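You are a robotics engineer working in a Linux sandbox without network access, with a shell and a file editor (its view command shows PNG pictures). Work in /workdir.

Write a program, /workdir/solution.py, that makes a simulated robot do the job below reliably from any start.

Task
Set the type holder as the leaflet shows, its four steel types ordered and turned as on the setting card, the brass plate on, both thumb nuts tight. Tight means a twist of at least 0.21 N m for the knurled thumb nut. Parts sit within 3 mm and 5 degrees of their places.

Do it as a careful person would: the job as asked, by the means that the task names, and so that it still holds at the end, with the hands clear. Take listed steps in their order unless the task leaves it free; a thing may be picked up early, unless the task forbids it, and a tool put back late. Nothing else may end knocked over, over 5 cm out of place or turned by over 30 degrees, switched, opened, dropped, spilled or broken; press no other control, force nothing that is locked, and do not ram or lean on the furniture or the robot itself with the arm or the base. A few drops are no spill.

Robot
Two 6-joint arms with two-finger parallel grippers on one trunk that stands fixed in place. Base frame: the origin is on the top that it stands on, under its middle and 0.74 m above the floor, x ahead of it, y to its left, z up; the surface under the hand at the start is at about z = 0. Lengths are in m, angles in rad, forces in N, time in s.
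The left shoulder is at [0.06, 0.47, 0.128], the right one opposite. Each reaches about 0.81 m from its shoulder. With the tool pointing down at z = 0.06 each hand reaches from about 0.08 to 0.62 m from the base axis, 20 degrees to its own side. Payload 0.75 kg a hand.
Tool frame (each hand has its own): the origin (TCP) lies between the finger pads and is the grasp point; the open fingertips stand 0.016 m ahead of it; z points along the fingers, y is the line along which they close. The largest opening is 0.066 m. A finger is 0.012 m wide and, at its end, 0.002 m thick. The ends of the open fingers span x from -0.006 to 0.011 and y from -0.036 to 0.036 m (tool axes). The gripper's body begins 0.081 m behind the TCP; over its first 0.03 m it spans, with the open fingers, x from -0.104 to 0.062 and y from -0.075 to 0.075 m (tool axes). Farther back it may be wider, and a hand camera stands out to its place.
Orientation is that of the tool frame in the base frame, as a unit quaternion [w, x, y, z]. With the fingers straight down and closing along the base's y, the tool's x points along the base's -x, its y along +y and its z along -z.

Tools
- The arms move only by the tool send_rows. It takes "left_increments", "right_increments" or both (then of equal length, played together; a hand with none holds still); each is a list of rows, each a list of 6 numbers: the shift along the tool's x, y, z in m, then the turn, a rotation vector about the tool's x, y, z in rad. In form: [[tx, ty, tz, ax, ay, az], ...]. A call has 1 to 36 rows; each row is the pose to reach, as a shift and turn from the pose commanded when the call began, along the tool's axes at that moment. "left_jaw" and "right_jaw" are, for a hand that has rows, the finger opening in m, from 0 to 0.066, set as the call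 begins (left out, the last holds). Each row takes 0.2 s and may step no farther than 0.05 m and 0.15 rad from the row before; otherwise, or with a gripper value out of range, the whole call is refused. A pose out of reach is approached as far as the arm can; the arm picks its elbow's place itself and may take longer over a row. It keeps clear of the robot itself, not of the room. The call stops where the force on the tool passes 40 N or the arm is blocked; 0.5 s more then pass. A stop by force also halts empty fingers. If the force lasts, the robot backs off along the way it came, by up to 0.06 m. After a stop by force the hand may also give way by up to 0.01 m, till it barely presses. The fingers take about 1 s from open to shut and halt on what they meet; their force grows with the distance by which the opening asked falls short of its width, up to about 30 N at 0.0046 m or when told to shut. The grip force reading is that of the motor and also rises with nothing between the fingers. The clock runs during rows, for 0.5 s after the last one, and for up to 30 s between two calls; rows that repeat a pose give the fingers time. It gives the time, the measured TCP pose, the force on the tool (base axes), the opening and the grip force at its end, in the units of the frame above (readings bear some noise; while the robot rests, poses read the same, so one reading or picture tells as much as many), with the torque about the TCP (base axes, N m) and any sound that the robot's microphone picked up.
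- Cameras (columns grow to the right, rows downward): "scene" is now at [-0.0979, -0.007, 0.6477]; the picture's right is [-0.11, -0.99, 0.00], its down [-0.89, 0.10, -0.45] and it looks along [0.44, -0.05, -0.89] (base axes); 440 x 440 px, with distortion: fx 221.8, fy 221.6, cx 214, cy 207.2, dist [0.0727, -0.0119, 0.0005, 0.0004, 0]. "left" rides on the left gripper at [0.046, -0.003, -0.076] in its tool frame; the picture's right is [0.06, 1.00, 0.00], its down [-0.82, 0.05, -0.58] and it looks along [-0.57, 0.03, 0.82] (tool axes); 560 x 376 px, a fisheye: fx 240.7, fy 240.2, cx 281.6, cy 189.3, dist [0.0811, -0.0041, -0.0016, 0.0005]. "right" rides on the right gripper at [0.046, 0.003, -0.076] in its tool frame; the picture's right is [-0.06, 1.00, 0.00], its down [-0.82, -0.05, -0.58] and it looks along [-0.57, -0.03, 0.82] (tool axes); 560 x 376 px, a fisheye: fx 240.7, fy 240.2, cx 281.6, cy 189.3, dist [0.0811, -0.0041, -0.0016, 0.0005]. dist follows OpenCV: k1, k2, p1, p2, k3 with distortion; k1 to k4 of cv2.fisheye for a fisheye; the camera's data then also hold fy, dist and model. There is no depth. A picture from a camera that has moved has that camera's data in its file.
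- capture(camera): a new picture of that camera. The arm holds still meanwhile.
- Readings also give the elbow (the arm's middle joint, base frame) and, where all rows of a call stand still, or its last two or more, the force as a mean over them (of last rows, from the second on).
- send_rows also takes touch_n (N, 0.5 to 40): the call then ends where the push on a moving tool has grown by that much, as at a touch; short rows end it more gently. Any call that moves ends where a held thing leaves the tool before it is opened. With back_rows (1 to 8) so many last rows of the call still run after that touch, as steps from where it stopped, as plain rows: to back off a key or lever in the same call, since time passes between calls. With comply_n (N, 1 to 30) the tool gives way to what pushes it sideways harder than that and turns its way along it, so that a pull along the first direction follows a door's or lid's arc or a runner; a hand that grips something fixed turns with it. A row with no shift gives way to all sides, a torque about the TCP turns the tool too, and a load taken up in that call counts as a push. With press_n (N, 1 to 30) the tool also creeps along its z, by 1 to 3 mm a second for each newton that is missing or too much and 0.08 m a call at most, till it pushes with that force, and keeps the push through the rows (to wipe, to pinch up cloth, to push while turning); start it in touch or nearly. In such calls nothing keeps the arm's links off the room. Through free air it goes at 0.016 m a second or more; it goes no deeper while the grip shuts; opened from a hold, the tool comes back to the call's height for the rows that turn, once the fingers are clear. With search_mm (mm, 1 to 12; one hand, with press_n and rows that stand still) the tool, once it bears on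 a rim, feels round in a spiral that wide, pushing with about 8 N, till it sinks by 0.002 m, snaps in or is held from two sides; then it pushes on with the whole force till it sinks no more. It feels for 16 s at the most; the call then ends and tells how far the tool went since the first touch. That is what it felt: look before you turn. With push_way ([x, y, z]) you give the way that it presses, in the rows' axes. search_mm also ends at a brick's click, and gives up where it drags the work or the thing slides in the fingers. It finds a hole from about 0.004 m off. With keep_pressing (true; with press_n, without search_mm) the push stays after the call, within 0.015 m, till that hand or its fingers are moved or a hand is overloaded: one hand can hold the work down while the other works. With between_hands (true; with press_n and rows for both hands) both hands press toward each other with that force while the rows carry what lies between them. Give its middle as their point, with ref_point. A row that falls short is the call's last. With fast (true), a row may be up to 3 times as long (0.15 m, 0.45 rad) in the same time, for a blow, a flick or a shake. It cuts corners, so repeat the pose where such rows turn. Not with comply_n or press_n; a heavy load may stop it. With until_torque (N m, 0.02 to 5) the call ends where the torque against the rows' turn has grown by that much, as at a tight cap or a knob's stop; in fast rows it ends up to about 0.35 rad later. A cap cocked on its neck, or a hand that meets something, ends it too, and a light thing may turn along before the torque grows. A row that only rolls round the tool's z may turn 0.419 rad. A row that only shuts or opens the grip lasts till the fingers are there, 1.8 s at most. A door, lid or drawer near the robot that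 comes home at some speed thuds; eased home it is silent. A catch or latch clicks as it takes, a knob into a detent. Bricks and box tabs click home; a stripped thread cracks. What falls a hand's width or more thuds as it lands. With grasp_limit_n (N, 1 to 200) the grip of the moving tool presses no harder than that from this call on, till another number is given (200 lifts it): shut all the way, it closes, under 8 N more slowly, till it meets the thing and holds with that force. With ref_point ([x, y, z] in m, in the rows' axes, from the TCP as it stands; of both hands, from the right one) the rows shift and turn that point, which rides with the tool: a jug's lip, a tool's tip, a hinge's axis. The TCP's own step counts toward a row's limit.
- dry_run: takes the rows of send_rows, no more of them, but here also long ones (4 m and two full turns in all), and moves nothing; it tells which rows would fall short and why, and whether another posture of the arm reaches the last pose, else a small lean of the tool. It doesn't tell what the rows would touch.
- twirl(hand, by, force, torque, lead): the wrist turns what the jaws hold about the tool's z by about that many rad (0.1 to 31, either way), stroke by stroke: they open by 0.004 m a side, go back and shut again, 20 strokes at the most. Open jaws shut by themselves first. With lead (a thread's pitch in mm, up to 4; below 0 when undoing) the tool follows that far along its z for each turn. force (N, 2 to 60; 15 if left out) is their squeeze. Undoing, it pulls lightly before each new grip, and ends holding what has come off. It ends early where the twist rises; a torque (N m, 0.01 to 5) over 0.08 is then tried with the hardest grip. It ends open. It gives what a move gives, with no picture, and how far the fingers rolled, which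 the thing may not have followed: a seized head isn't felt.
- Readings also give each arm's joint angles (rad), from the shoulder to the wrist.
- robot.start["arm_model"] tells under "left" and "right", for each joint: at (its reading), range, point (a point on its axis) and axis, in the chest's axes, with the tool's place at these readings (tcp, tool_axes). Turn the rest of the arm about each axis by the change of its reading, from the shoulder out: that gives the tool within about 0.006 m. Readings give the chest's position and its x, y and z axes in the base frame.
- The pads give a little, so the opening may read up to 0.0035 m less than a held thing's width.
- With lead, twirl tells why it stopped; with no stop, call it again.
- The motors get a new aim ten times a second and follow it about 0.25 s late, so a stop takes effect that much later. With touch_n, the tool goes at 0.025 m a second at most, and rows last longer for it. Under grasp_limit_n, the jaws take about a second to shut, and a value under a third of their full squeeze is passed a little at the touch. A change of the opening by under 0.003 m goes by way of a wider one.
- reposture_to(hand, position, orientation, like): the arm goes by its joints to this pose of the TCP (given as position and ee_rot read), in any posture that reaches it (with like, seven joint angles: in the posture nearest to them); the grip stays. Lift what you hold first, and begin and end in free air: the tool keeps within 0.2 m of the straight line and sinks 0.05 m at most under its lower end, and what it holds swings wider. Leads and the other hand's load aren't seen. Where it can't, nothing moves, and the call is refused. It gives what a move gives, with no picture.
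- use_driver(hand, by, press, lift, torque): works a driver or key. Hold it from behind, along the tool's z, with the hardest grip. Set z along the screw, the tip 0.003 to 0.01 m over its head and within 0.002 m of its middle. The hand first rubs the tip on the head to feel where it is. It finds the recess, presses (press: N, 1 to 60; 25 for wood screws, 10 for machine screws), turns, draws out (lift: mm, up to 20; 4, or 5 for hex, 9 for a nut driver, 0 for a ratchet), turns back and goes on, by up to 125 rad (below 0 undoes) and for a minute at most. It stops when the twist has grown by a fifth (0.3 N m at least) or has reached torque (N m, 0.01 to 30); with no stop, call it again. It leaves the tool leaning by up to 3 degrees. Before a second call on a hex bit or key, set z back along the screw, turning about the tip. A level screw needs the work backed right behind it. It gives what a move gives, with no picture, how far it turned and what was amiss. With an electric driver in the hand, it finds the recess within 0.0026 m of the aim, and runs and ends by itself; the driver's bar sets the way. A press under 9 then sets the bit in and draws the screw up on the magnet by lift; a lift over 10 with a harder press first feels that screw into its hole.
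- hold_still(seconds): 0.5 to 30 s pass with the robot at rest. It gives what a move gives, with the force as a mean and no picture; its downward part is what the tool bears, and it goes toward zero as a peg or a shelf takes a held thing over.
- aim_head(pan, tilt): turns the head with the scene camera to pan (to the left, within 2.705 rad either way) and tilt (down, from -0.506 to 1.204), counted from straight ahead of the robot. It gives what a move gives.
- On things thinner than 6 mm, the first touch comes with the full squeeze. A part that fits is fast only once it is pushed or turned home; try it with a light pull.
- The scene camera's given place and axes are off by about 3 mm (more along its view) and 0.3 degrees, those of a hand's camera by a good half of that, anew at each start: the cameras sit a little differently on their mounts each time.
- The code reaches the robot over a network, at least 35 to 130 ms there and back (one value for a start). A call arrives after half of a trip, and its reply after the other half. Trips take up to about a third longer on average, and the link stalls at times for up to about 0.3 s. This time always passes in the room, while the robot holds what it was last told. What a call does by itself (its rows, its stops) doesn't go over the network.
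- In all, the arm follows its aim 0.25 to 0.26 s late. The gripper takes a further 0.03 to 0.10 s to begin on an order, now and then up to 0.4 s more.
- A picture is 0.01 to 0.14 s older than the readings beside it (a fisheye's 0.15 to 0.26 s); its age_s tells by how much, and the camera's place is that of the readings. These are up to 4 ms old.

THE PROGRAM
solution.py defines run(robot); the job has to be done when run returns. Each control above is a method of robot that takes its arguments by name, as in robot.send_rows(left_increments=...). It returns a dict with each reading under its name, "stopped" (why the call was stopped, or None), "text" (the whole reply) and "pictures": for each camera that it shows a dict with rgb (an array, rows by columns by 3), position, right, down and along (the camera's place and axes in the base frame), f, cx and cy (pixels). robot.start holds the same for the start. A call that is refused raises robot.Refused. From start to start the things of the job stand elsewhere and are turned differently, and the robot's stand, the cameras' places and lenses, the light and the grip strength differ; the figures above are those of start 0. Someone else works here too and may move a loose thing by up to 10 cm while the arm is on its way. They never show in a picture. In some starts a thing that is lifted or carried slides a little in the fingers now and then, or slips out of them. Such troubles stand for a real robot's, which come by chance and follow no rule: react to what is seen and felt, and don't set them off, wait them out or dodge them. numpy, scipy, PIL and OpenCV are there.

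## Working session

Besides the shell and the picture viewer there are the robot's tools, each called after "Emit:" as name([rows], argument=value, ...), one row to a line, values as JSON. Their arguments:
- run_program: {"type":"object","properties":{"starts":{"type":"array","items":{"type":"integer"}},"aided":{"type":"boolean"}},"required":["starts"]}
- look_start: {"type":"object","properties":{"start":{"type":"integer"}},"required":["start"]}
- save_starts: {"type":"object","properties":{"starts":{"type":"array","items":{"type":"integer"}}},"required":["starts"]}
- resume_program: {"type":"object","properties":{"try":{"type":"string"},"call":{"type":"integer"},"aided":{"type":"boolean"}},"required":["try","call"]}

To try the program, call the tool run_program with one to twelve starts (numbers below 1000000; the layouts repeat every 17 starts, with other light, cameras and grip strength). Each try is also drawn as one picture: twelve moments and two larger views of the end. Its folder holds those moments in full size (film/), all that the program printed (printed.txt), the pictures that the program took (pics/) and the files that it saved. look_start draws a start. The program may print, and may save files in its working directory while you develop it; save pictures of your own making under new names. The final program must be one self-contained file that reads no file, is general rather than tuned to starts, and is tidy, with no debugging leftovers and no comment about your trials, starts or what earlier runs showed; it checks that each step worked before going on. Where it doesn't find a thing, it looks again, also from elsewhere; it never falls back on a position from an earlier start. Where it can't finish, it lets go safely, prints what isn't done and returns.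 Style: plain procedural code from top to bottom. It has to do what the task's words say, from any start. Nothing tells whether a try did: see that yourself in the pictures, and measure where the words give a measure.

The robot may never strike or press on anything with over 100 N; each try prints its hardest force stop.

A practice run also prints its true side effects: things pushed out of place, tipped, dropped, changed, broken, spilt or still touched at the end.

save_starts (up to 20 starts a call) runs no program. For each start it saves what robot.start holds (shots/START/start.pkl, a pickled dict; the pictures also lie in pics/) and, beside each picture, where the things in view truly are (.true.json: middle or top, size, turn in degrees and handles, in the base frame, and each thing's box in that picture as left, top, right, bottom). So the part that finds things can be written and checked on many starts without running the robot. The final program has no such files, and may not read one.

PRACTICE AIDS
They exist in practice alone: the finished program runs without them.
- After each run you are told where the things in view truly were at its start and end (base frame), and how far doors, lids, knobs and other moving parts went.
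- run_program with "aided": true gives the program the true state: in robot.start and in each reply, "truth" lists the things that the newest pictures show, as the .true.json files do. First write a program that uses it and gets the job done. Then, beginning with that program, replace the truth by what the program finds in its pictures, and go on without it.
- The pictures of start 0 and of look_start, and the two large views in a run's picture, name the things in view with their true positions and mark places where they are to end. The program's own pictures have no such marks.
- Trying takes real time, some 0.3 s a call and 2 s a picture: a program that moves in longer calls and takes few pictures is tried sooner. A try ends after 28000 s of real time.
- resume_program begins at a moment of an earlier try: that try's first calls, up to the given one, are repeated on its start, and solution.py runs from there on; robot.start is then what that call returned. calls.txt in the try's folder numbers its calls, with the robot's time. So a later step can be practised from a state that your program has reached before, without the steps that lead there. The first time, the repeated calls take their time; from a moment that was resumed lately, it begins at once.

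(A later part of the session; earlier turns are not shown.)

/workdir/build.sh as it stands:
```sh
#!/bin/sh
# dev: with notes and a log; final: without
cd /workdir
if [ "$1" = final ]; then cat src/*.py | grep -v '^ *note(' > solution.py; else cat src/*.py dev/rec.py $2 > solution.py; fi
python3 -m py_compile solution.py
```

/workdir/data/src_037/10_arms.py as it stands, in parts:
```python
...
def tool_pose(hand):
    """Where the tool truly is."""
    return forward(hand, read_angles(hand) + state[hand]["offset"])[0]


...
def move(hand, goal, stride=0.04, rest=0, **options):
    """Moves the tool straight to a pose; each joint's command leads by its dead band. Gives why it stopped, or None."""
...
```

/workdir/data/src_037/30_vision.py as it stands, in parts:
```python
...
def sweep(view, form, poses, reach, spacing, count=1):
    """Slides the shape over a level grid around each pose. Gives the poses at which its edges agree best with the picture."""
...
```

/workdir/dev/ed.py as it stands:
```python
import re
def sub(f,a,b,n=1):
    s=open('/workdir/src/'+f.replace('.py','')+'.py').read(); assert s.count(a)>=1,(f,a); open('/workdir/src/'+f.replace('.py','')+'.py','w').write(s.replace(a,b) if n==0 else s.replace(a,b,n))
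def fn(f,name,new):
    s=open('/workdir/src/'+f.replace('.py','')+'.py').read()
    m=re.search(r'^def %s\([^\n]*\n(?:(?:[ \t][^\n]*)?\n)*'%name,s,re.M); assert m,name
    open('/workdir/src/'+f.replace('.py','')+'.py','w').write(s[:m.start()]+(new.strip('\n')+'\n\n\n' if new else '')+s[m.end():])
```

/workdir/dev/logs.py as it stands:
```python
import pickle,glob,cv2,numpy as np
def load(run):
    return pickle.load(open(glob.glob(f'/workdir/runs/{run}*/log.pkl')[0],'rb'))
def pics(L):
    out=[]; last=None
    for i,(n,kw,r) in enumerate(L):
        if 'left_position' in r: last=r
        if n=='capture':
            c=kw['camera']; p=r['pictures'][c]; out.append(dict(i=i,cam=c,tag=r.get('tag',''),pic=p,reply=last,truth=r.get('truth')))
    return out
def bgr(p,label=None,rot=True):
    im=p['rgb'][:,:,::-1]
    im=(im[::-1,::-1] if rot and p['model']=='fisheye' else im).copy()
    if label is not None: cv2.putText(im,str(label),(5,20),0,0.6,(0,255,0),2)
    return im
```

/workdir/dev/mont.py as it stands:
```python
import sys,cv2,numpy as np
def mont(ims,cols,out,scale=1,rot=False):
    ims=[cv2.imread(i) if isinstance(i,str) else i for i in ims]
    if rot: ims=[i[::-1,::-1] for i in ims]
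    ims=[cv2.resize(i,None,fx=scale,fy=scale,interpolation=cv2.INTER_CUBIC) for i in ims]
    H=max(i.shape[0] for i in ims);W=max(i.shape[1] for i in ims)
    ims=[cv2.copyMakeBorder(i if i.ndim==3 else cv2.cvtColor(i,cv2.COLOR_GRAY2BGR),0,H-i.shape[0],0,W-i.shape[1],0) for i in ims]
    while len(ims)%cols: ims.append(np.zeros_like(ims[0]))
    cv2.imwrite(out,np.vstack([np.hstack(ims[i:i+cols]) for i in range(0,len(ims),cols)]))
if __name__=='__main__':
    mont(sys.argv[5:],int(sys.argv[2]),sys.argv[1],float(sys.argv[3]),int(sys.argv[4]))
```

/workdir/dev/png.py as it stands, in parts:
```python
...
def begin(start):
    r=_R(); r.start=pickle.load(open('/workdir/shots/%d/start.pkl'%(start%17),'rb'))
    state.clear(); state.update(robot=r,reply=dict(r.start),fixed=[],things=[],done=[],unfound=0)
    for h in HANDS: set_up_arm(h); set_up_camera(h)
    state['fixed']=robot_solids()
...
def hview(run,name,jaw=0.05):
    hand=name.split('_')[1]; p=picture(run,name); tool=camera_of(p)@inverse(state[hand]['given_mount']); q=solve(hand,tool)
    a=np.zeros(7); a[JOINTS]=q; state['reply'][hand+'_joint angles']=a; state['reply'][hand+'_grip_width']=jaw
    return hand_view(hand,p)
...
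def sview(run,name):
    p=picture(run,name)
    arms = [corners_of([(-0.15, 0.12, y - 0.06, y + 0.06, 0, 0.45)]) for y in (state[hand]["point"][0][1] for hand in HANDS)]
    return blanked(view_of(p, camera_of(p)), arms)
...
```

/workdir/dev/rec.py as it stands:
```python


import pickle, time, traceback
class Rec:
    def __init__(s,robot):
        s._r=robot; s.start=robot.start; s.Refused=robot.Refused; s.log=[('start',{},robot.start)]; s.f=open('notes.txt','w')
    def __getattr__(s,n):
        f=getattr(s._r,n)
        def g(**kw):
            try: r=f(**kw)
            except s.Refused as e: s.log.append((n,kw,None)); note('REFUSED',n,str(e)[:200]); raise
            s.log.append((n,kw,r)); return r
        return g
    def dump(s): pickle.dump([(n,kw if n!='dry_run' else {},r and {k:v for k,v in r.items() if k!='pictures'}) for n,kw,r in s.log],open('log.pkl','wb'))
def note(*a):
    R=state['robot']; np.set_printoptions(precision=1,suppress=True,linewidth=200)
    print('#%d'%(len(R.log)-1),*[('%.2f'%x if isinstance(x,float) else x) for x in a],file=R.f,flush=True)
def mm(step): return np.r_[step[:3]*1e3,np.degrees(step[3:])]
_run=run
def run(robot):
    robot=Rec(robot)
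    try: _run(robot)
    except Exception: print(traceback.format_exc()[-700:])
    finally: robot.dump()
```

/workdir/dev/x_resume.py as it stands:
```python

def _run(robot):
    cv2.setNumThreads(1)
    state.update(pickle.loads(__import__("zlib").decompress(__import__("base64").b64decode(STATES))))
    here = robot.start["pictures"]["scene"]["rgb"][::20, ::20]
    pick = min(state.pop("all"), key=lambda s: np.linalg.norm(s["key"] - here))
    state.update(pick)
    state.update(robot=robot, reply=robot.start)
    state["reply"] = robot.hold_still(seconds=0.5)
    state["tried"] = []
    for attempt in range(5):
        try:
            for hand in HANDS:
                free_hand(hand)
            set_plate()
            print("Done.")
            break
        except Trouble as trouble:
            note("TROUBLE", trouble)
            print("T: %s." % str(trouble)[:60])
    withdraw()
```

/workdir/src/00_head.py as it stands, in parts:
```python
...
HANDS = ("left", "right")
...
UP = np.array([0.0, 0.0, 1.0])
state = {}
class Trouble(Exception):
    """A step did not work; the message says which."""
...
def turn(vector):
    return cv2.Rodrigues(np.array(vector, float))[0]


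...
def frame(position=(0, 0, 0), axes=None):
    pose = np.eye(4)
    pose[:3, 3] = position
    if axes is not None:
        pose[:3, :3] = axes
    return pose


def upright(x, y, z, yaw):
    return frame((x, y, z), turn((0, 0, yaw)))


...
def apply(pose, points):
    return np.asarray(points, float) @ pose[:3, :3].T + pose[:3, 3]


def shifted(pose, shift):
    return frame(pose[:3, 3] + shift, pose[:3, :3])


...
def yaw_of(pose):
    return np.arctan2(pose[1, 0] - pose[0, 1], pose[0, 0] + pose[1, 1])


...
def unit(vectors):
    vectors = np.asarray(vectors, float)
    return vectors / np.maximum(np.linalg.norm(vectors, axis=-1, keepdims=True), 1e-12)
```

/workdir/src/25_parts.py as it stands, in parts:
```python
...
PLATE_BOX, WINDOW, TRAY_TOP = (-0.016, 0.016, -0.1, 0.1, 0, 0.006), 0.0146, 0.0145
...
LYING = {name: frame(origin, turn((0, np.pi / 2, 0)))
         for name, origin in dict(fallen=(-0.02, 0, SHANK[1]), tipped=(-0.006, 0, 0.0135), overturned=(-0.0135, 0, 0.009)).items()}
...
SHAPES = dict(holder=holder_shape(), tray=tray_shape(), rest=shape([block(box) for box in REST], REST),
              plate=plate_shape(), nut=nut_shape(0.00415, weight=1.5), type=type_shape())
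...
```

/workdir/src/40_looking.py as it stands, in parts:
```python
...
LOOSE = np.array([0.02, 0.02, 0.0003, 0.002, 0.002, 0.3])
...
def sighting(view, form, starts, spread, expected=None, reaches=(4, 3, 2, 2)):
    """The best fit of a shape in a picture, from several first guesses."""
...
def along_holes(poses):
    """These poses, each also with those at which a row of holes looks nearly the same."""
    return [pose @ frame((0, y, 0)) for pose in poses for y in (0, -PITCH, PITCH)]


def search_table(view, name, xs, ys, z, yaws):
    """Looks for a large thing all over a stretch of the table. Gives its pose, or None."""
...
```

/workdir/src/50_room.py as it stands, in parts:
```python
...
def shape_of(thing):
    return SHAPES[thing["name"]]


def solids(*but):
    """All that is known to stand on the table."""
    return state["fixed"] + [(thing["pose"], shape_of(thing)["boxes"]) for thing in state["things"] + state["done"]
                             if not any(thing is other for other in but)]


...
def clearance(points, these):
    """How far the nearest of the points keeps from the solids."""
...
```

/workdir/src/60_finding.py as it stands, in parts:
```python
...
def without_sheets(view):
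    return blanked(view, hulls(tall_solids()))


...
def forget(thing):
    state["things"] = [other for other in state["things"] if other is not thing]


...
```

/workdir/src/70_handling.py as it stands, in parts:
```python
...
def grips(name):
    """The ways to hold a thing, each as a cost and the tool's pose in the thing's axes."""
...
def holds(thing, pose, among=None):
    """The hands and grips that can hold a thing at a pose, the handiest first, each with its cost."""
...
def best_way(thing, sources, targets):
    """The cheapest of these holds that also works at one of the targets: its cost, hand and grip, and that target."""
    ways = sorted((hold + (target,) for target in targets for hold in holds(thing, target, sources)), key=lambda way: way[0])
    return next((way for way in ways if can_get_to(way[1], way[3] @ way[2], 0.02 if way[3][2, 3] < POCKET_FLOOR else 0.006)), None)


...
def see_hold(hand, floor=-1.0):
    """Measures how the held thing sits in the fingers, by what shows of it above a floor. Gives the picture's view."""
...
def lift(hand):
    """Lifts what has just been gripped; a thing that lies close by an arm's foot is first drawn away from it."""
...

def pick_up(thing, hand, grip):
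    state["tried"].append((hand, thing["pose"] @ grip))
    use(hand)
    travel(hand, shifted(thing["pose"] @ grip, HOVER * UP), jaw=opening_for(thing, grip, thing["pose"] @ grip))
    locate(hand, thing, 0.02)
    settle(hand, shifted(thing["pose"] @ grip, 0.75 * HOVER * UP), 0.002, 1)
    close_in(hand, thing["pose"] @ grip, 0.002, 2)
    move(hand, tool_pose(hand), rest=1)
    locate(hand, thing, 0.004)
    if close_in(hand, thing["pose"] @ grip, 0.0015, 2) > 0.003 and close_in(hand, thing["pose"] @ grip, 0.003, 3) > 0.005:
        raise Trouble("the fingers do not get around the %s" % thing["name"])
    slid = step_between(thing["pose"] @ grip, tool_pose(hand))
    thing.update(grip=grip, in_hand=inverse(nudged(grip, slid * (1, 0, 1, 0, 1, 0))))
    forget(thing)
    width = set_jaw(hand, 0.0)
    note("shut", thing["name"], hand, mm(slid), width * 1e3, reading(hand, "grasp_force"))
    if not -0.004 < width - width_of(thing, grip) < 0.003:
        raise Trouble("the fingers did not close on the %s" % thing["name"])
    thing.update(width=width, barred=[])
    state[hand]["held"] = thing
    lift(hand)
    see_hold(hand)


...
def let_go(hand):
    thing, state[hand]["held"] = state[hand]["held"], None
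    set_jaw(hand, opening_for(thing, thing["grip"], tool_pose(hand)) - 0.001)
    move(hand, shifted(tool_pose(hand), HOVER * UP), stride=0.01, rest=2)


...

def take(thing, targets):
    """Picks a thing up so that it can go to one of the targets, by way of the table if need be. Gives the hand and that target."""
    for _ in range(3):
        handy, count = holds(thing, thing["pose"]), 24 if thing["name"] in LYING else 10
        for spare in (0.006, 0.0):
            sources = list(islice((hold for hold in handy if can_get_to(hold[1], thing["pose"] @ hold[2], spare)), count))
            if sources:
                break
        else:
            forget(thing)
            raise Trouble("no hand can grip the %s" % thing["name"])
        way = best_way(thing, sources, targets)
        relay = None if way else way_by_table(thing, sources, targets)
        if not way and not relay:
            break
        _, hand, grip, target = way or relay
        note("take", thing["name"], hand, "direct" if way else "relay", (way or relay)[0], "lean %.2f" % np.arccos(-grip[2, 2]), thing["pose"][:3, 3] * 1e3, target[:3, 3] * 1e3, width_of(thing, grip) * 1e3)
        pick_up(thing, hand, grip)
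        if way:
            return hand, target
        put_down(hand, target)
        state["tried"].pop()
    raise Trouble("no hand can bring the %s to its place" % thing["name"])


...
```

Emit:
resume_program(try="038_start7", call=293)

```text
start 7: the program ran to its end; ended at 347 s after 50 calls; force stops 0; side effects: none; picture: runs/040_start7/film.png
truly, at the start (base frame, m): steel type middle [0.409, 0.195, 0.021], turned 87.0 degrees; steel type middle [0.38, -0.013, 0.021], turned 76.0 degrees; steel type middle [0.292, 0.331, 0.021], turned 59.0 degrees; steel type middle [0.371, 0.102, 0.021], turned -16.0 degrees; brass retaining plate middle [0.26, -0.289, 0.017], turned -87.0 degrees; knurled thumb nut middle [0.223, -0.112, 0.008], turned 15.0 degrees; knurled thumb nut middle [0.424, -0.193, 0.008], turned 55.0 degrees; setting card middle [0.569, 0.258, 0.089], turned -94.0 degrees; type holder leaflet middle [0.581, -0.29, 0.133], turned -84.0 degrees
truly, at the end (base frame, m): steel type middle [0.298, -0.069, 0.045], turned -90.0 degrees; steel type middle [0.298, -0.043, 0.045], turned -90.0 degrees; steel type middle [0.298, -0.017, 0.045], turned -90.0 degrees; steel type middle [0.298, 0.009, 0.045], turned -90.0 degrees; brass retaining plate middle [0.297, -0.03, 0.053], turned -90.0 degrees; knurled thumb nut middle [0.22, -0.112, 0.008], turned 13.0 degrees; knurled thumb nut middle [0.424, -0.193, 0.008], turned 55.0 degrees; type holder leaflet middle [0.581, -0.29, 0.133], turned -84.0 degrees
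Done.
```

Emit:
resume_program(try="038_start9", call=290)

```text
start 9: the program ran to its end; ended at 350 s after 51 calls; force stops 0; side effects: none; picture: runs/041_start9/film.png
truly, at the start (base frame, m): steel type middle [0.168, 0.045, 0.021], turned 96.0 degrees; steel type middle [0.329, 0.076, 0.021], turned 94.0 degrees; steel type middle [0.384, 0.236, 0.021], turned 6.0 degrees; steel type middle [0.263, 0.353, 0.021], turned 21.0 degrees; brass retaining plate middle [0.213, -0.29, 0.017], turned -90.0 degrees; knurled thumb nut middle [0.074, -0.046, 0.008], turned -96.0 degrees; knurled thumb nut middle [0.064, -0.265, 0.008], turned -142.0 degrees; type holder leaflet middle [0.472, -0.241, 0.133], turned -103.0 degrees; setting card middle [0.518, 0.241, 0.089], turned -105.0 degrees
truly, at the end (base frame, m): steel type middle [0.248, -0.069, 0.045], turned -90.0 degrees; steel type middle [0.248, -0.043, 0.045], turned -90.0 degrees; steel type middle [0.248, -0.017, 0.045], turned -90.0 degrees; steel type middle [0.248, 0.009, 0.045], turned -90.0 degrees; brass retaining plate middle [0.248, -0.029, 0.053], turned -90.0 degrees; knurled thumb nut middle [0.074, -0.046, 0.008], turned -96.0 degrees; knurled thumb nut middle [0.064, -0.265, 0.008], turned -142.0 degrees; type holder leaflet middle [0.472, -0.241, 0.133], turned -103.0 degrees; setting card middle [0.518, 0.241, 0.089], turned -105.0 degrees
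Done.
```

Emit:
resume_program(try="038_start5", call=423)

```text
start 5: the program ran to its end; ended at 464 s after 31 calls; force stops 0; side effects: none; picture: runs/042_start5/film.png
truly, at the start (base frame, m): steel type middle [0.224, -0.028, 0.021], turned 68.0 degrees; steel type middle [0.191, -0.11, 0.021], turned 168.0 degrees; steel type middle [0.228, -0.091, 0.021], turned -114.0 degrees; steel type middle [0.219, 0.087, 0.021], turned -123.0 degrees; brass retaining plate middle [0.063, -0.29, 0.017], turned -90.0 degrees; knurled thumb nut middle [-0.059, -0.275, 0.008], turned 164.0 degrees; knurled thumb nut middle [0.162, -0.368, 0.008], turned 128.0 degrees; type holder leaflet middle [0.387, -0.341, 0.133], turned -97.0 degrees; setting card middle [0.351, 0.145, 0.089], turned -82.0 degrees
truly, at the end (base frame, m): steel type middle [0.098, -0.069, 0.045], turned -90.0 degrees; steel type middle [0.098, -0.043, 0.045], turned -90.0 degrees; steel type middle [0.098, -0.017, 0.045], turned -90.0 degrees; steel type middle [0.098, 0.009, 0.045], turned -90.0 degrees; brass retaining plate middle [0.037, -0.058, 0.009], turned -95.0 degrees; knurled thumb nut middle [-0.059, -0.275, 0.008], turned 164.0 degrees; knurled thumb nut middle [0.162, -0.368, 0.008], turned 128.0 degrees; type holder leaflet middle [0.387, -0.341, 0.133], turned -97.0 degrees; setting card middle [0.351, 0.145, 0.089], turned -82.0 degrees
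T: no hand can grip the plate.
T: no hand can grip the plate.
T: no hand can grip the plate.
T: no hand can grip the plate.
T: no hand can grip the plate.
```

```bash
cd /workdir; for d in $(ls -d runs/* | tail -4); do echo == $d; cut -c1-170 $d/notes.txt | head -40; done
```

```text
== runs/039_start0
#1 search 1 0
#5 plate seen [222.9 -91.6  42. ] [ 44.8 -23.9  -3.5] 0.77 flat [238.9 -94.8   0. ]
#18 take plate left direct 0.97 lean 0.15 [222.9 -91.6  45.3] [249.1 -29.4  50. ] 32.00
#22 locate plate [ 1.   3.9 -0.8 -0.  -2.6 -0.2] 0.66
#26 locate plate [-0.5  0.5  0.3  0.1  3.5 -0.1] 0.61
#28 shut plate left [ 0.2  0.3  0.1 -0.1  0.1  0.2] 31.90 30.00
#30 in hand [ 0.  -1.2 -0.6  4.1  0.1 -0.6] 0.55 width 32.30
#35 in hand [-0.1  1.3  0.6 -0.2 -0.  -0.1] 0.60 width 32.30
#35 holder [-0.5 -0.2  0.   0.   0.   0. ] 0.61
#39 in hand [ 0.  -1.   0.1  0.2 -0.  -0. ] 0.59 width 32.30
#39 holder [ 0.  -0.   0.2  0.   0.   0. ] 0.60
#39 off [-1.2 -0.8 26.4  0.3  0.  -0.2]
#42 settled [-1.5  0.3 21.6  0.2  0.3  0.1]
#43 lowered [-0.5  0.2 12.1 -0.1  0.1  0. ] [-0.5, -0.4, -0.8]
#44 after [ 0.4 -0.4  1.7 -0.  -0.  -0. ] [-1.4, 2.7, 6.1]
#45 in hand [ 0.1  1.  -0.2 -0.2 -0.   0.1] 0.61 width 32.30
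#45 holder [-0.4 -0.3  0.2  0.  -0.1 -0. ] 0.62
#45 seen after [ 0.9  0.9  1.4 -0.3 -0.   0.1]
#48 holder [ 0.5 -0.2  0.3 -0.  -0.   0. ] 0.71
#48 seated plate [ 0.6  0.1  0.5 -0.3  0.   0.1] 0.65
== runs/040_start7
#1 search 1 0
#5 plate seen [ 294.9 -103.9   53.4] [-2.3 10.7  1.4] 0.69 flat [ 330.6 -116.5    0. ]
#16 take plate right direct 0.65 lean 0.00 [ 294.9 -103.9   53.4] [295.5 -29.3  50. ] 32.00
#20 locate plate [ 0.7  1.5  1.5  0.9 -2.2  0. ] 0.71
#24 locate plate [ 0.2  0.2 -0.7 -0.3  2.2 -0. ] 0.71
#26 shut plate right [-1.2  0.   0.4 -0.2  0.   0.1] 31.60 30.10
#28 in hand [-0.2 -1.7  0.5  0.3 -0.   0. ] 0.56 width 31.60
#33 in hand [ 0.   0.3 -0.2 -0.2 -0.  -0.1] 0.53 width 31.60
#33 holder [-0.1  0.5 -2.6 -0.2 -0.   0.1] 0.62
#37 in hand [ 0.   0.2 -0.1 -0.2  0.  -0. ] 0.55 width 31.60
#37 holder [ 0.3  0.3  0.3 -0.  -0.1 -0. ] 0.65
#37 off [-0.1 -0.  22.7 -0.2  0.1 -0. ]
#40 settled [-0.3 -0.4 21.5  0.  -0.   0.3]
#41 lowered [ 0.2 -0.8 17.6  0.2  0.1 -0.1] [1.7, -0.1, -0.5]
#42 press 6 {'search_mm': 4} None ['the right tool went since the first touch: [-0.0007, -0.0012, -0.0013]'] [12.3, 11.1, 4.9]
#42 after [ 0.5 -1.  -0.9  1.6 -1.1 -0.1] [12.3, 11.1, 4.9]
#43 in hand [ 0.  -0.2  0.8 -1.2  0.  -0.1] 0.57 width 31.50
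#43 holder [ 0.3  0.5 -0.1  0.1  0.2 -0.1] 0.66
#43 seen after [ 0.  -1.6  0.   0.3 -1.3 -0.1]
#46 holder [-0.2  0.2  0.3 -0.   0.1 -0.1] 0.75
#46 seated plate [-0.6 -0.1 -0.1  0.3 -0.1  0.1] 0.62
== runs/041_start9
#1 search 1 0
#5 plate seen [252.  -29.   51.3] [0.8 0.8 2.3] 0.71 flat [277.3 -28.3   0. ]
#18 take plate left direct 0.44 lean 0.00 [252.  -29.   51.3] [249.9 -27.5  50. ] 32.00
#22 locate plate [-1.4  1.7 -1.2 -1.7 -1.7 -0.1] 0.60
#27 locate plate [ 0.  -0.5  0.6  0.3  0.4 -0.1] 0.62
#28 shut plate left [ 0.8 -0.9  0.6 -0.4 -0.7 -0.3] 31.70 28.80
#30 in hand [-0.1 -3.5  2.   0.4  0.  -0.4] 0.56 width 31.70
#35 in hand [-0.  -0.1  0.   0.   0.   0. ] 0.57 width 31.70
#35 holder [ 0.6  0.   0.5  0.  -0.1  0. ] 0.63
#39 in hand [ 0.   0.2  0.  -0.   0.  -0. ] 0.55 width 31.70
#39 holder [-0.   0.1 -0.1  0.   0.  -0. ] 0.64
#39 off [-0.5 -0.5 31.  -0.5  0.  -0. ]
#42 settled [ 0.6 -0.5 24.8 -0.2 -0.2 -0.1]
#43 lowered [ 1.  -1.1 16.4 -0.6 -0.3  0.1] [0.2, -1.7, -0.3]
#44 after [ 0.2 -0.5  2.6 -0.2 -0.1  0.2] [-1.2, 3.0, 0.5]
#45 in hand [ 0.1  2.  -0.4  0.5 -0.   0. ] 0.55 width 31.70
#45 holder [ 0.2 -0.1  0.  -0.   0.1  0. ] 0.67
#45 seen after [ 0.1  1.5  2.2  0.3 -0.2  0.2]
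#48 holder [-0.1  0.  -0.   0.   0.   0. ] 0.74
#48 seated plate [-0.2  0.1 -0.6 -0.2 -0.   0.2] 0.63
== runs/042_start5
#1 search 1 0
#5 plate seen [ 37.4 -49.8   1.7] [ -5.    1.6 -15.5] 0.70 flat [ 42.8 -50.7   0. ]
#5 TROUBLE no hand can grip the plate
#5 search 1 0
#11 plate seen [ 37.6 -49.8   1. ] [ -5.    1.5 -15.3] 0.71 flat [ 42.8 -50.7   0. ]
#11 TROUBLE no hand can grip the plate
#11 search 1 0
#17 plate seen [ 37.7 -50.    1.3] [ -5.1   1.4 -15.3] 0.71 flat [ 42.8 -50.7   0. ]
#17 TROUBLE no hand can grip the plate
#17 search 1 0
#23 plate seen [ 37.4 -50.    1.4] [ -5.    1.5 -15.2] 0.71 flat [ 42.8 -50.7   0. ]
#23 TROUBLE no hand can grip the plate
#23 search 1 0
#29 plate seen [ 37.5 -49.9   1.6] [ -5.1   1.5 -15.2] 0.71 flat [ 42.8 -50.7   0. ]
#29 TROUBLE no hand can grip the plate
```

```bash
cd /workdir && python3 - <<'E'
exec(open('/workdir/dev/ed.py').read())
sub('70_handling','def pick_up(thing, hand, grip):','def take_hold(thing, hand, grip):')
sub('70_handling','''    state[hand]["held"] = thing
    lift(hand)
    see_hold(hand)
''','''    state[hand]["held"] = thing
''')
sub('70_handling','''        pick_up(thing, hand, grip)
''','''        take_hold(thing, hand, grip)
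        lift(hand)
        see_hold(hand)
''')
sub('70_handling','''def take(thing, targets):''','''def reachable_holds(thing, count, among=None):
    """The handiest holds on a thing where it is, of those that the robot lets the tool get to."""
    handy = holds(thing, thing["pose"], among)
    for spare in (0.006, 0.0):
        found = list(islice((hold for hold in handy if can_get_to(hold[1], thing["pose"] @ hold[2], spare)), count))
        if found:
            break
    return found


def drag_clear(plate):
    """Pulls the plate along the table by one of its ends, to where its middle can be gripped."""
    points, around = shape_of(plate)["edges"][::9, :3], solids(plate)
    least = min(0.004, clearance(apply(plate["pose"], points), around) - 0.003)
    for side in (1, -1):
        ends = [(cost, hand, frame((0, side * 0.07, 0)) @ grip) for hand in HANDS for cost, grip in grips("plate") if cost < 1]
        pulls = [apply(upright(0, 0, 0, yaw_of(plate["pose"])), (x, side * y, 0)) for y in (0.09, 0.06, 0.03) for x in (0, 0.02, -0.02)]
        goals = [shifted(plate["pose"], pull) for pull in pulls
                 if all(clearance(apply(plate["pose"], points) + part * pull, around) > least for part in (0.3, 0.6, 1))]
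        way = best_way(plate, reachable_holds(plate, 6, ends), [goal for goal in goals if holds(plate, goal)])
        note("drag", side, len(goals), way and way[3][:3, 3] * 1e3)
        if way:
            _, hand, grip, goal = way
            pull = (goal - plate["pose"])[:3, 3]
            take_hold(plate, hand, grip)
            move(hand, shifted(tool_pose(hand), pull + 0.003 * UP), stride=0.008, rest=1)
            return let_go(hand)


def take(thing, targets):''')
sub('70_handling','''        handy, count = holds(thing, thing["pose"]), 24 if thing["name"] in LYING else 10
        for spare in (0.006, 0.0):
            sources = list(islice((hold for hold in handy if can_get_to(hold[1], thing["pose"] @ hold[2], spare)), count))
            if sources:
                break
        else:
            forget(thing)
''','''        sources = reachable_holds(thing, 24 if thing["name"] in LYING else 10)
        if not sources:
            if thing["name"] == "plate":
                drag_clear(thing)
            forget(thing)
''')
E
./build.sh dev "dev/x_states.py dev/x_resume.py"
cat > /tmp/dr.py <<'E'
exec(open('/workdir/dev/lib.py').read())
import pickle
def can_get_to(*a): return True
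def take_hold(*a): print('hold',a[1],(a[0]['pose']@a[2])[:3,3]); raise Trouble('x')
def note(*a): print(*a)
for n,(x,y,z,yaw,roll) in {5:(37.5,-50,8,-5,-15),3:(49,-35,4,19,0)}.items():
    state.update(pickle.load(open(f'/workdir/runs/038_start{n}/drop.pkl','rb')))
    p=dict(name='plate',pose=upright(x/1e3,y/1e3,z/1e3,np.radians(yaw))@frame(axes=turn((0,np.radians(roll),0))),askew=True)
    state['things'].append(p); print(n,len(holds(p,p['pose'])))
    try: drag_clear(p)
    except Trouble: pass
E
python3 /tmp/dr.py
```

```text
5 0
drag 1 8 None
drag -1 9 [  52.1945 -111.5148    8.    ]
hold right [ 0.0263 -0.1202  0.0268]
3 0
drag 1 9 None
drag -1 9 [ 77.6774 -56.8542   4.    ]
hold left [ 0.0721 -0.1022  0.018 ]
```

```bash
cd /workdir && python3 - <<'E'
exec(open('/workdir/dev/ed.py').read())
sub('70_handling','[goal for goal in goals if holds(plate, goal)])','[goal for goal in goals if holds(plate, goal)][:3])')
E
./build.sh dev "dev/x_states.py dev/x_resume.py"; python3 /tmp/dr.py
```

```text
5 0
drag 1 8 None
drag -1 9 [   9.7321 -137.9144    8.    ]
hold right [ 0.0263 -0.1202  0.0268]
3 0
drag 1 9 None
drag -1 9 [  59.3908 -126.608     4.    ]
hold right [ 0.0721 -0.1021  0.0189]
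```

Emit:
resume_program(try="038_start5", call=423)

```text
start 5: the program ran to its end; ended at 599 s after 165 calls; force stops 1, the hardest at 40 N; side effects: none; picture: runs/043_start5/film.png
truly, at the start (base frame, m): steel type middle [0.224, -0.028, 0.021], turned 68.0 degrees; steel type middle [0.191, -0.11, 0.021], turned 168.0 degrees; steel type middle [0.228, -0.091, 0.021], turned -114.0 degrees; steel type middle [0.219, 0.087, 0.021], turned -123.0 degrees; brass retaining plate middle [0.063, -0.29, 0.017], turned -90.0 degrees; knurled thumb nut middle [-0.059, -0.275, 0.008], turned 164.0 degrees; knurled thumb nut middle [0.162, -0.368, 0.008], turned 128.0 degrees; type holder leaflet middle [0.387, -0.341, 0.133], turned -97.0 degrees; setting card middle [0.351, 0.145, 0.089], turned -82.0 degrees
truly, at the end (base frame, m): steel type middle [0.098, -0.069, 0.045], turned -90.0 degrees; steel type middle [0.098, -0.043, 0.045], turned -90.0 degrees; steel type middle [0.098, -0.017, 0.045], turned -90.0 degrees; steel type middle [0.098, 0.009, 0.045], turned -90.0 degrees; brass retaining plate middle [0.099, -0.03, 0.053], turned -90.0 degrees; knurled thumb nut middle [-0.059, -0.275, 0.008], turned 164.0 degrees; knurled thumb nut middle [0.162, -0.368, 0.008], turned 128.0 degrees; type holder leaflet middle [0.387, -0.341, 0.133], turned -97.0 degrees; setting card middle [0.351, 0.145, 0.089], turned -82.0 degrees
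T: no hand can grip the plate.
T: the plate has slipped out of the fingers.
T: the fingers do not get around the plate.
Done.
```

Emit:
resume_program(try="038_start3", call=359)

```text
start 3: the program ran to its end; ended at 541 s after 157 calls; force stops 10, the hardest at 61 N; side effects: none; picture: runs/044_start3/film.png
truly, at the start (base frame, m): steel type middle [0.339, 0.423, 0.021], turned -147.0 degrees; steel type middle [0.127, 0.008, 0.021], turned -97.0 degrees; steel type middle [0.345, 0.314, 0.021], turned 132.0 degrees; steel type middle [0.299, 0.225, 0.021], turned -5.0 degrees; brass retaining plate middle [0.163, -0.19, 0.017], turned -90.0 degrees; knurled thumb nut middle [0.37, 0.128, 0.008], turned -130.0 degrees; knurled thumb nut middle [0.085, -0.233, 0.008], turned 109.0 degrees; setting card middle [0.491, 0.354, 0.089], turned -109.0 degrees; type holder leaflet middle [0.46, -0.129, 0.133], turned -86.0 degrees
truly, at the end (base frame, m): steel type middle [0.198, 0.031, 0.045], turned -90.0 degrees; steel type middle [0.198, 0.057, 0.045], turned -90.0 degrees; steel type middle [0.198, 0.083, 0.045], turned -90.0 degrees; steel type middle [0.198, 0.109, 0.045], turned -91.0 degrees; brass retaining plate middle [0.071, -0.118, 0.003], turned -71.0 degrees; knurled thumb nut middle [0.37, 0.128, 0.008], turned -130.0 degrees; knurled thumb nut middle [0.085, -0.233, 0.008], turned 109.0 degrees; setting card middle [0.491, 0.354, 0.089], turned -109.0 degrees
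T: the fingers do not get around the plate.
T: no hand can grip the plate.
T: the fingers do not get around the plate.
T: no hand can grip the plate.
T: the fingers do not get around the plate.
```

```bash
cd /workdir; for d in $(ls -d runs/* | tail -2); do echo == $d; cut -c1-170 $d/notes.txt | grep -v "dry run" | head -40; done
```

```text
== runs/043_start5
#1 search 1 0
#5 plate seen [ 37.5 -50.    1.5] [ -5.1   1.6 -15.8] 0.70 flat [ 42.9 -50.8   0. ]
#5 drag 1 9 None
#15 drag -1 8 [   9.3 -137.8   11.1]
#19 locate plate [ -3.5 -27.8  -7.4  -0.2   0.5   0. ] 0.59
#21 close in [ 0.9  1.2 -1.1 -0.2  0.3 -0.7] 0.44 [-1.0, -5.5, 13.9]
#25 locate plate [-1.5 27.4 -2.9 -0.4  1.7  0. ] 0.59
#27 close in [ 6.5  4.2 -3.3 -0.1  0.1 -0.7] 0.11 [-0.5, -5.7, 1.7]
#29 shut plate right [-0.9  1.3  0.2 -0.2 -0.2  0.2] 31.70 33.00
#32 TROUBLE no hand can grip the plate
#33 search 1 0
#42 plate seen [  20.9 -135.    -0.4] [-6.2  0.7 -2.3] 0.82 flat [  25.3 -135.7    0. ]
#59 take plate right direct 0.68 lean 0.15 [  20.9 -135.     5.9] [101.6 -22.5  50. ] 32.00
#63 locate plate [-1.5 -0.3 -6.3 -0.7 -2.   0.1] 0.79
#65 close in [-0.7 -0.5 -4.9  0.5 -0.1 -0.2] 4.93 [1.6, -6.3, 19.3]
#69 locate plate [-0.8 -0.1 -1.5  0.1  2.2 -0. ] 0.77
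#70 close in [-1.5  2.8 -4.2 -0.3 -0.2 -0.6] 4.27 [-1.5, -5.0, 23.2]
#73 close in [-1.5 -3.1 -4.2  0.2  0.   0.4] 4.49 [3.0, -7.9, 26.2]
#75 shut plate right [-0.8 -2.4 -4.5  0.1 -0.4  0.1] 31.90 33.10
#76 TROUBLE the plate has slipped out of the fingers
#78 search 1 0
#85 plate seen [  17.8 -137.2    0.1] [ -8.1   0.5 -11.5] 0.83 flat [  23.8 -137.7    0. ]
#99 take plate right direct 1.08 lean 0.30 [  17.8 -137.2    8.1] [101.6 -22.5  50. ] 32.00
#104 locate plate [-3.4  3.5 -6.  -0.2 -2.7 -0.1] 0.72
#106 close in [ 4.9 -0.2 -7.1 -0.2  1.2 -0. ] 7.97 [0.3, -12.1, 26.5]
#110 locate plate [-0.6 -1.8 -2.8 -0.1 -0.1  0. ] 0.67
#111 close in [ 5.   0.4 -7.9 -0.2  1.1  0.1] 8.86 [0.6, -12.0, 34.9]
#111 close in [ 5.   0.4 -7.9 -0.2  1.1  0.1] 8.86 [0.6, -12.0, 34.9]
#111 TROUBLE the fingers do not get around the plate
#128 take plate right direct 1.17 lean 0.30 [  13.9 -131.2    5.8] [101.6 -22.5  50. ] 32.00
#132 locate plate [ 0.6 -1.3 -2.5  0.2  6.7 -0. ] 0.70
#134 close in [-1.3 -0.1 -3.8  0.1  0.  -0.2] 3.95 [0.6, -10.5, 24.1]
#137 locate plate [-0.6 -0.4  0.6 -0.1  6.   0. ] 0.74
#139 close in [-1.  -1.3 -0.7  0.3  0.2 -0.1] 1.05 [5.5, -15.5, 21.8]
#142 shut plate right [-2.2  0.7 -0.8  0.  -0.3 -0.4] 31.90 33.10
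#144 in hand [-0.1  2.3  1.1  1.8  0.1 -0. ] 0.58 width 31.90
#149 in hand [ 0.   0.3 -0.2 -0.6  0.1  0. ] 0.61 width 31.90
#149 holder [-1.4  2.8  5.1  0.7 -0.3  0.8] 0.60
#153 in hand [-0.  -0.  -0.  -0.   0.1 -0. ] 0.59 width 31.90
#153 holder [-0.1  0.8  0.4  0.1 -0.  -0. ] 0.59
== runs/044_start3
#1 search 1 0
#5 plate seen [ 52.1 -35.   -0.2] [ 19.2   2.  -13.8] 0.55 flat [ 49.7 -36.1   0. ]
#5 drag 1 9 None
#10 drag -1 9 [  62.4 -126.6   11.3]
#14 locate plate [ -5.3 -25.9  -9.2  -1.3  -0.6   0.2] 0.47
#16 close in [-1.4 -0.2 -2.8  0.2  0.   0.2] 3.04 [-2.0, -11.1, 24.4]
#20 locate plate [-2.4 31.5 -6.4 -1.   2.1  0.1] 0.46
#22 close in [ 24.3  -2.6 -11.5   1.1   1.5  -0.7] 4.25 [0.9, 3.4, -0.3]
#25 close in [12.  -3.8 -7.   0.7  1.6  0. ] 3.82 [1.2, 0.6, 0.6]
#25 TROUBLE the fingers do not get around the plate
#26 drag 1 6 None
#26 drag -1 6 None
#26 TROUBLE no hand can grip the plate
#26 search 1 0
#33 plate seen [ 52.1 -34.6  -1.4] [ 19.    0.8 -13.4] 0.55 flat [ 49.8 -36.1   0. ]
#33 drag 1 8 None
#38 drag -1 7 [  62.3 -126.3    9.1]
#42 locate plate [ -4.8 -24.   -5.2   0.2  -2.2   0.1] 0.45
#44 close in [-1.2 -2.2 -3.6  0.7  0.6 -0.1] 4.24 [0.6, -12.3, 24.2]
#48 locate plate [-2.3 27.8 -4.6 -0.7 10.4  0.1] 0.47
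#50 close in [18.5 -0.2 -9.9  1.4  2.  -2. ] 3.79 [0.0, 0.4, 2.5]
#52 close in [ 9.7 -1.8 -6.1 -0.1  1.2  0.1] 3.02 [2.8, -21.7, 20.5]
#54 TROUBLE the fingers do not get around the plate
#55 drag 1 9 None
#65 drag -1 7 [  75.5 -116.1    2.9]
#69 locate plate [  0.4 -28.9   1.5   0.1   2.4  -0. ] 0.50
#71 close in [ 0.3  0.9 -0.4 -0.5  0.2  0.2] 0.30 [0.3, -3.7, 14.0]
#74 locate plate [-1.7 27.4  0.1  0.1  0.1  0.1] 0.51
#76 close in [ 2.  -2.3 -2.7  0.5 -0.5  0.1] 2.10 [0.7, -4.6, 0.6]
#78 shut plate right [ 0.8 -1.8 -1.2  0.1 -0.   0.4] 31.80 30.10
#81 TROUBLE no hand can grip the plate
#82 search 1 0
#89 plate seen [  72.2 -116.3    2.2] [ 19.4  -1.1 -13.4] 0.78 flat [  70.7 -120.2    0. ]
#144 take plate right direct 1.25 lean 0.15 [  72.2 -116.3    9.6] [199.1  69.1  50. ] 32.00
#148 locate plate [-3.5  1.3 -6.3  0.9  1.9 -0. ] 0.67
#151 close in [-1.2 -2.5 -9.8  0.5  0.1 -0.2] 10.18 [2.1, -10.2, 24.8]
#153 locate plate [-1.2  0.2  0.1  0.8  4.4  0.1] 0.71
#153 close in [-1.4 -2.  -9.8  4.8  0.7 -0.7] 10.10 [1.7, -10.2, 24.8]
#153 close in [-1.4 -2.  -9.8  4.8  0.7 -0.7] 10.10 [1.7, -10.2, 24.8]
#153 TROUBLE the fingers do not get around the plate
```

```bash
cd /workdir && ls runs/044_start3/pics runs/043_start5/pics | grep png | tr '\n' ' '; python3 - <<'E'
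import cv2,sys,json,glob,os
sys.path.insert(0,'dev')
from mont import mont
ims=[]
for run,idx in (('044_start3',(1,2,3)),('043_start5',(1,2,3))):
    fs=sorted([f for f in glob.glob(f'runs/{run}/pics/*.png') if not os.path.basename(f).startswith('000')],key=lambda f:int(os.path.basename(f).split('_')[0]))
    for i in idx:
        im=cv2.imread(fs[i])[::-1,::-1].copy(); cv2.putText(im,run+' '+os.path.basename(fs[i]),(5,18),0,0.6,(0,0,255),2); ims.append(im)
mont(ims,3,'v/a.png',0.95)
E
```

```text
463_scene.png 465_scene.png 468_right.png 483_right.png 489_right.png 504_scene.png 507_right.png 528_right.png 534_right.png 548_scene.png 551_right.png 570_right.png 577_right.png 599_right.png 604_right.png 612_right.png 617_right.png 621_right.png 627_right.png 630_right.png 398_scene.png 400_scene.png 403_left.png 413_right.png 419_right.png 430_scene.png 433_left.png 443_right.png 449_right.png 471_right.png 476_right.png 489_scene.png 492_right.png 551_right.png 557_right.png 
```

View /workdir/v/a.png

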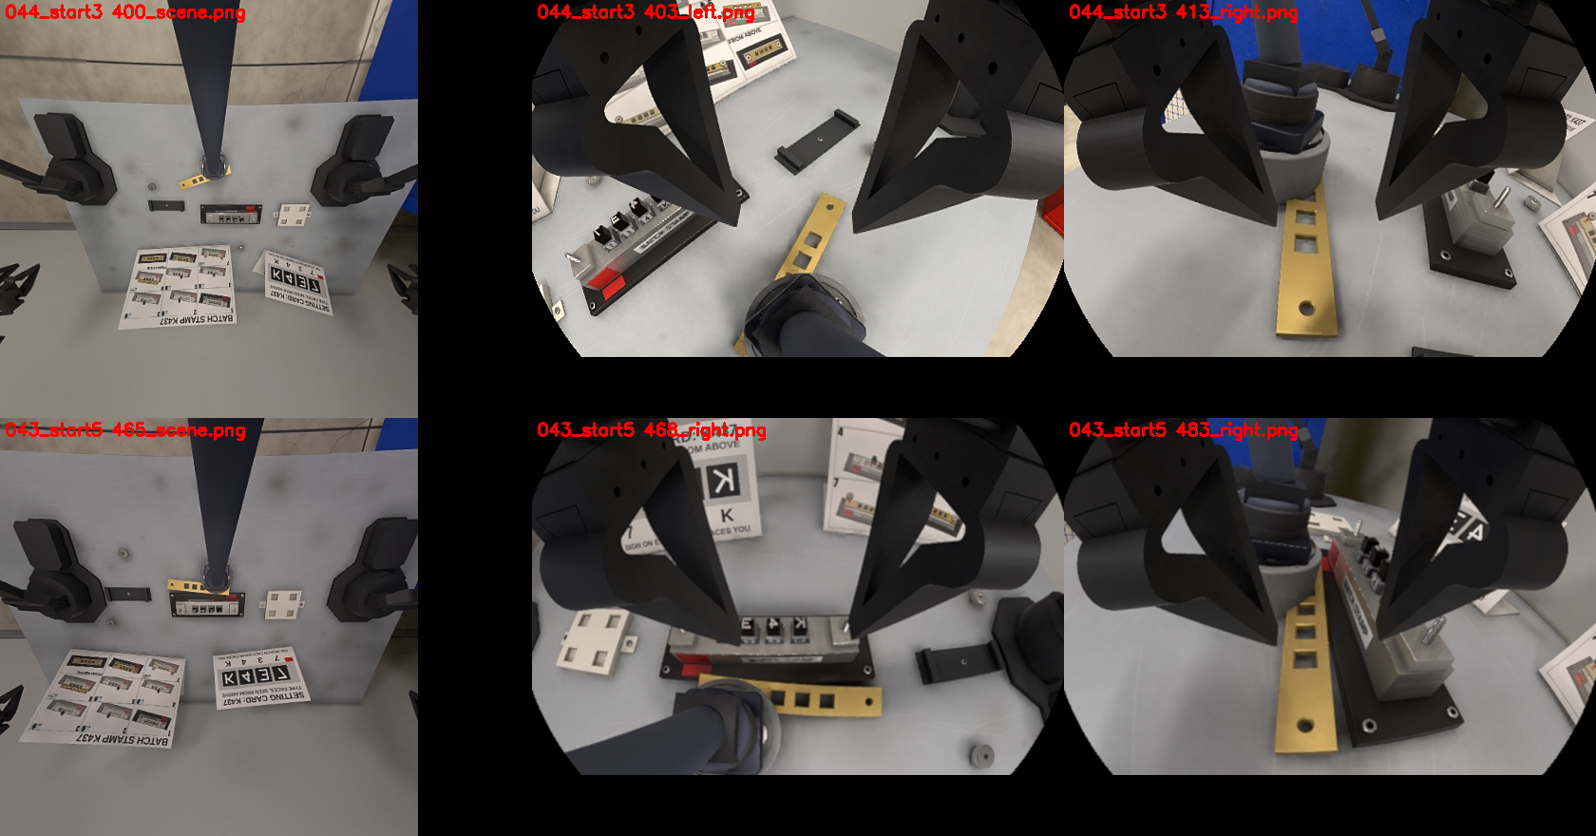

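```bash
cd /workdir && cat > /tmp/pl.py <<'E'
exec(open('/workdir/dev/png.py').read())
def note(*a): pass
cases=[(3,'044_start3','400_scene','403_left',0),(3,'044_start3','430_scene','433_left',0),(3,'044_start3','489_scene','492_right',0),(5,'043_start5','465_scene','468_right',13),(5,'043_start5','504_scene','507_right',0),(5,'043_start5','548_scene','551_right',0)]
for n,run in ((0,'039_start0'),(7,'040_start7'),(9,'041_start9')):
    fs=sorted([os.path.basename(f)[:-4] for f in glob.glob(f'/workdir/runs/{run}/pics/*.png')],key=lambda f:int(f.split('_')[0])); cases.append((n,run,fs[1],fs[2],0))
for n,run,sn,hn,true in cases:
    begin(n); state.update(pickle.load(open(f'/workdir/runs/038_start{n}/drop.pkl','rb')))
    view=sview(run,sn); close=hview(run,hn)
    pose = search_table(without_sheets(view), "plate", (-0.05, 0.5), (-0.5, 0.4), 0, np.arange(-1.5, 1.6, 0.2))
    eye, ends = view["camera"][:3, 3], apply(pose, [(0, y, 0) for y in PLATE_BOX[2:4]])
    print(run,hn,true)
    for roll in (None,0,-0.25,0.25):
        guesses=[]
        for heights in product(np.arange(8 if roll is not None else 1) * 0.012, repeat=2):
            near, far = ends + (eye - ends) * np.c_[list(heights)] / eye[2]
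            across = unit(np.cross(far - near, UP))
            axes = np.c_[across, unit(far - near), np.cross(across, unit(far - near))]
            guesses += [frame((near + far) / 2, axes @ turn((0, roll or 0, 0)))]
        seen = sighting(close, SHAPES["plate"], along_holes(sweep(close, SHAPES["plate"], guesses, 0.018, 0.003, 6)), LOOSE if roll is None else np.array([0.02, 0.02, 0.008, 0.1, 0.02, 0.3]))
        print('  ',roll,np.round(seen["pose"][:3, 3] * 1e3,1), np.round(np.degrees(Rotation.from_matrix(seen["pose"][:3, :3]).as_euler("ZXY")),1), '%.2f'%seen["score"])
E
python3 /tmp/pl.py
```

```text
044_start3 403_left 0
   None [ 51.8 -35.7  -2.1] [18.9  0.2 -0.1] 0.50
   0 [ 51.1 -35.1   0.7] [19.1  1.3 -0.2] 0.51
   -0.25 [ 52.4 -35.1  -1.3] [ 19.    1.  -14.1] 0.55
   0.25 [ 50.4 -33.9   0.1] [18.8  0.1 13.9] 0.46
044_start3 433_left 0
   None [ 51.  -34.3  -0.4] [18.8 -0.2 -0. ] 0.52
   0 [ 51.  -34.5  -0.2] [18.9  0.1 -0.2] 0.51
   -0.25 [ 52.1 -34.7  -1.4] [ 19.    0.9 -14. ] 0.55
   0.25 [ 49.9 -33.7   2.2] [19.1  1.7 14.1] 0.44
044_start3 492_right 0
   None [  71.7 -119.6   -0.9] [19.4 -0.1  0.1] 0.75
   0 [  71.7 -119.7   -0.9] [19.4 -0.1  0.3] 0.75
   -0.25 [  72.1 -118.3   -0.8] [ 19.2  -1.5 -13.9] 0.78
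   0.25 [  70.8 -119.5    1.7] [19.3 -0.9 14.1] 0.64
043_start5 468_right 13
   None [ 36.2 -49.6   2.5] [-5.2  0.7 -0.2] 0.58
   0 [ 36.3 -49.8   2.2] [-4.9  2.1 -0.8] 0.60
   -0.25 [ 37.4 -50.    1.4] [ -5.    1.6 -14.6] 0.70
   0.25 [ 35.3 -49.6   6.2] [-5.1  1.2 13.7] 0.46
043_start5 507_right 0
   None [  22.2 -135.6   -1.9] [-6.4 -0.2 -0.2] 0.80
   0 [  22.2 -135.7   -2.4] [-6.4  0.3 -0.2] 0.80
   -0.25 [  22.7 -135.8   -2.1] [ -6.3  -0.9 -14.4] 0.73
   0.25 [  21.3 -135.5   -3.4] [-6.4  0.4 13.9] 0.72
043_start5 551_right 0
   None [  19.1 -136.3   -3. ] [-8.4 -0.5 -0.1] 0.81
   0 [  19.1 -137.1   -3.7] [-8.3  0.8  0. ] 0.82
   -0.25 [  20.  -137.    -4.6] [ -8.4   0.  -13.7] 0.81
   0.25 [  18.4 -137.1   -1.7] [-8.3  0.8 14.4] 0.70
039_start0 285_right 0
   None [244.7 -98.1   6.6] [51.   0.1 -1. ] 0.33
   0 [223.  -91.6  41.6] [ 44.8 -23.7  -1.7] 0.71
   -0.25 [223.5 -91.   41.8] [ 44.7 -24.2 -13.2] 0.75
   0.25 [222.1 -91.6  43.7] [ 44.8 -23.8  12.7] 0.57
040_start7 331_right 0
   None [327.  -96.7   0.4] [-9.  0. -0.] 0.10
   0 [ 295.  -103.8   53. ] [-2.3 10.7  0.1] 0.68
   -0.25 [ 295.8 -103.7   53.1] [ -2.3  11.6 -14.1] 0.60
   0.25 [ 294.4 -103.7   52.5] [-2.3 10.3 13.8] 0.59
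041_start9 329_right 0
   None [257.7   8.5  -0. ] [ 0.7 -0.1  0. ] 0.39
   0 [252.1 -28.9  50.9] [0.8 0.8 0.2] 0.71
   -0.25 [253. -29.  50.] [  0.7  -0.2 -14.4] 0.64
   0.25 [251.7 -29.   51.2] [ 0.8  0.7 14.5] 0.65
```

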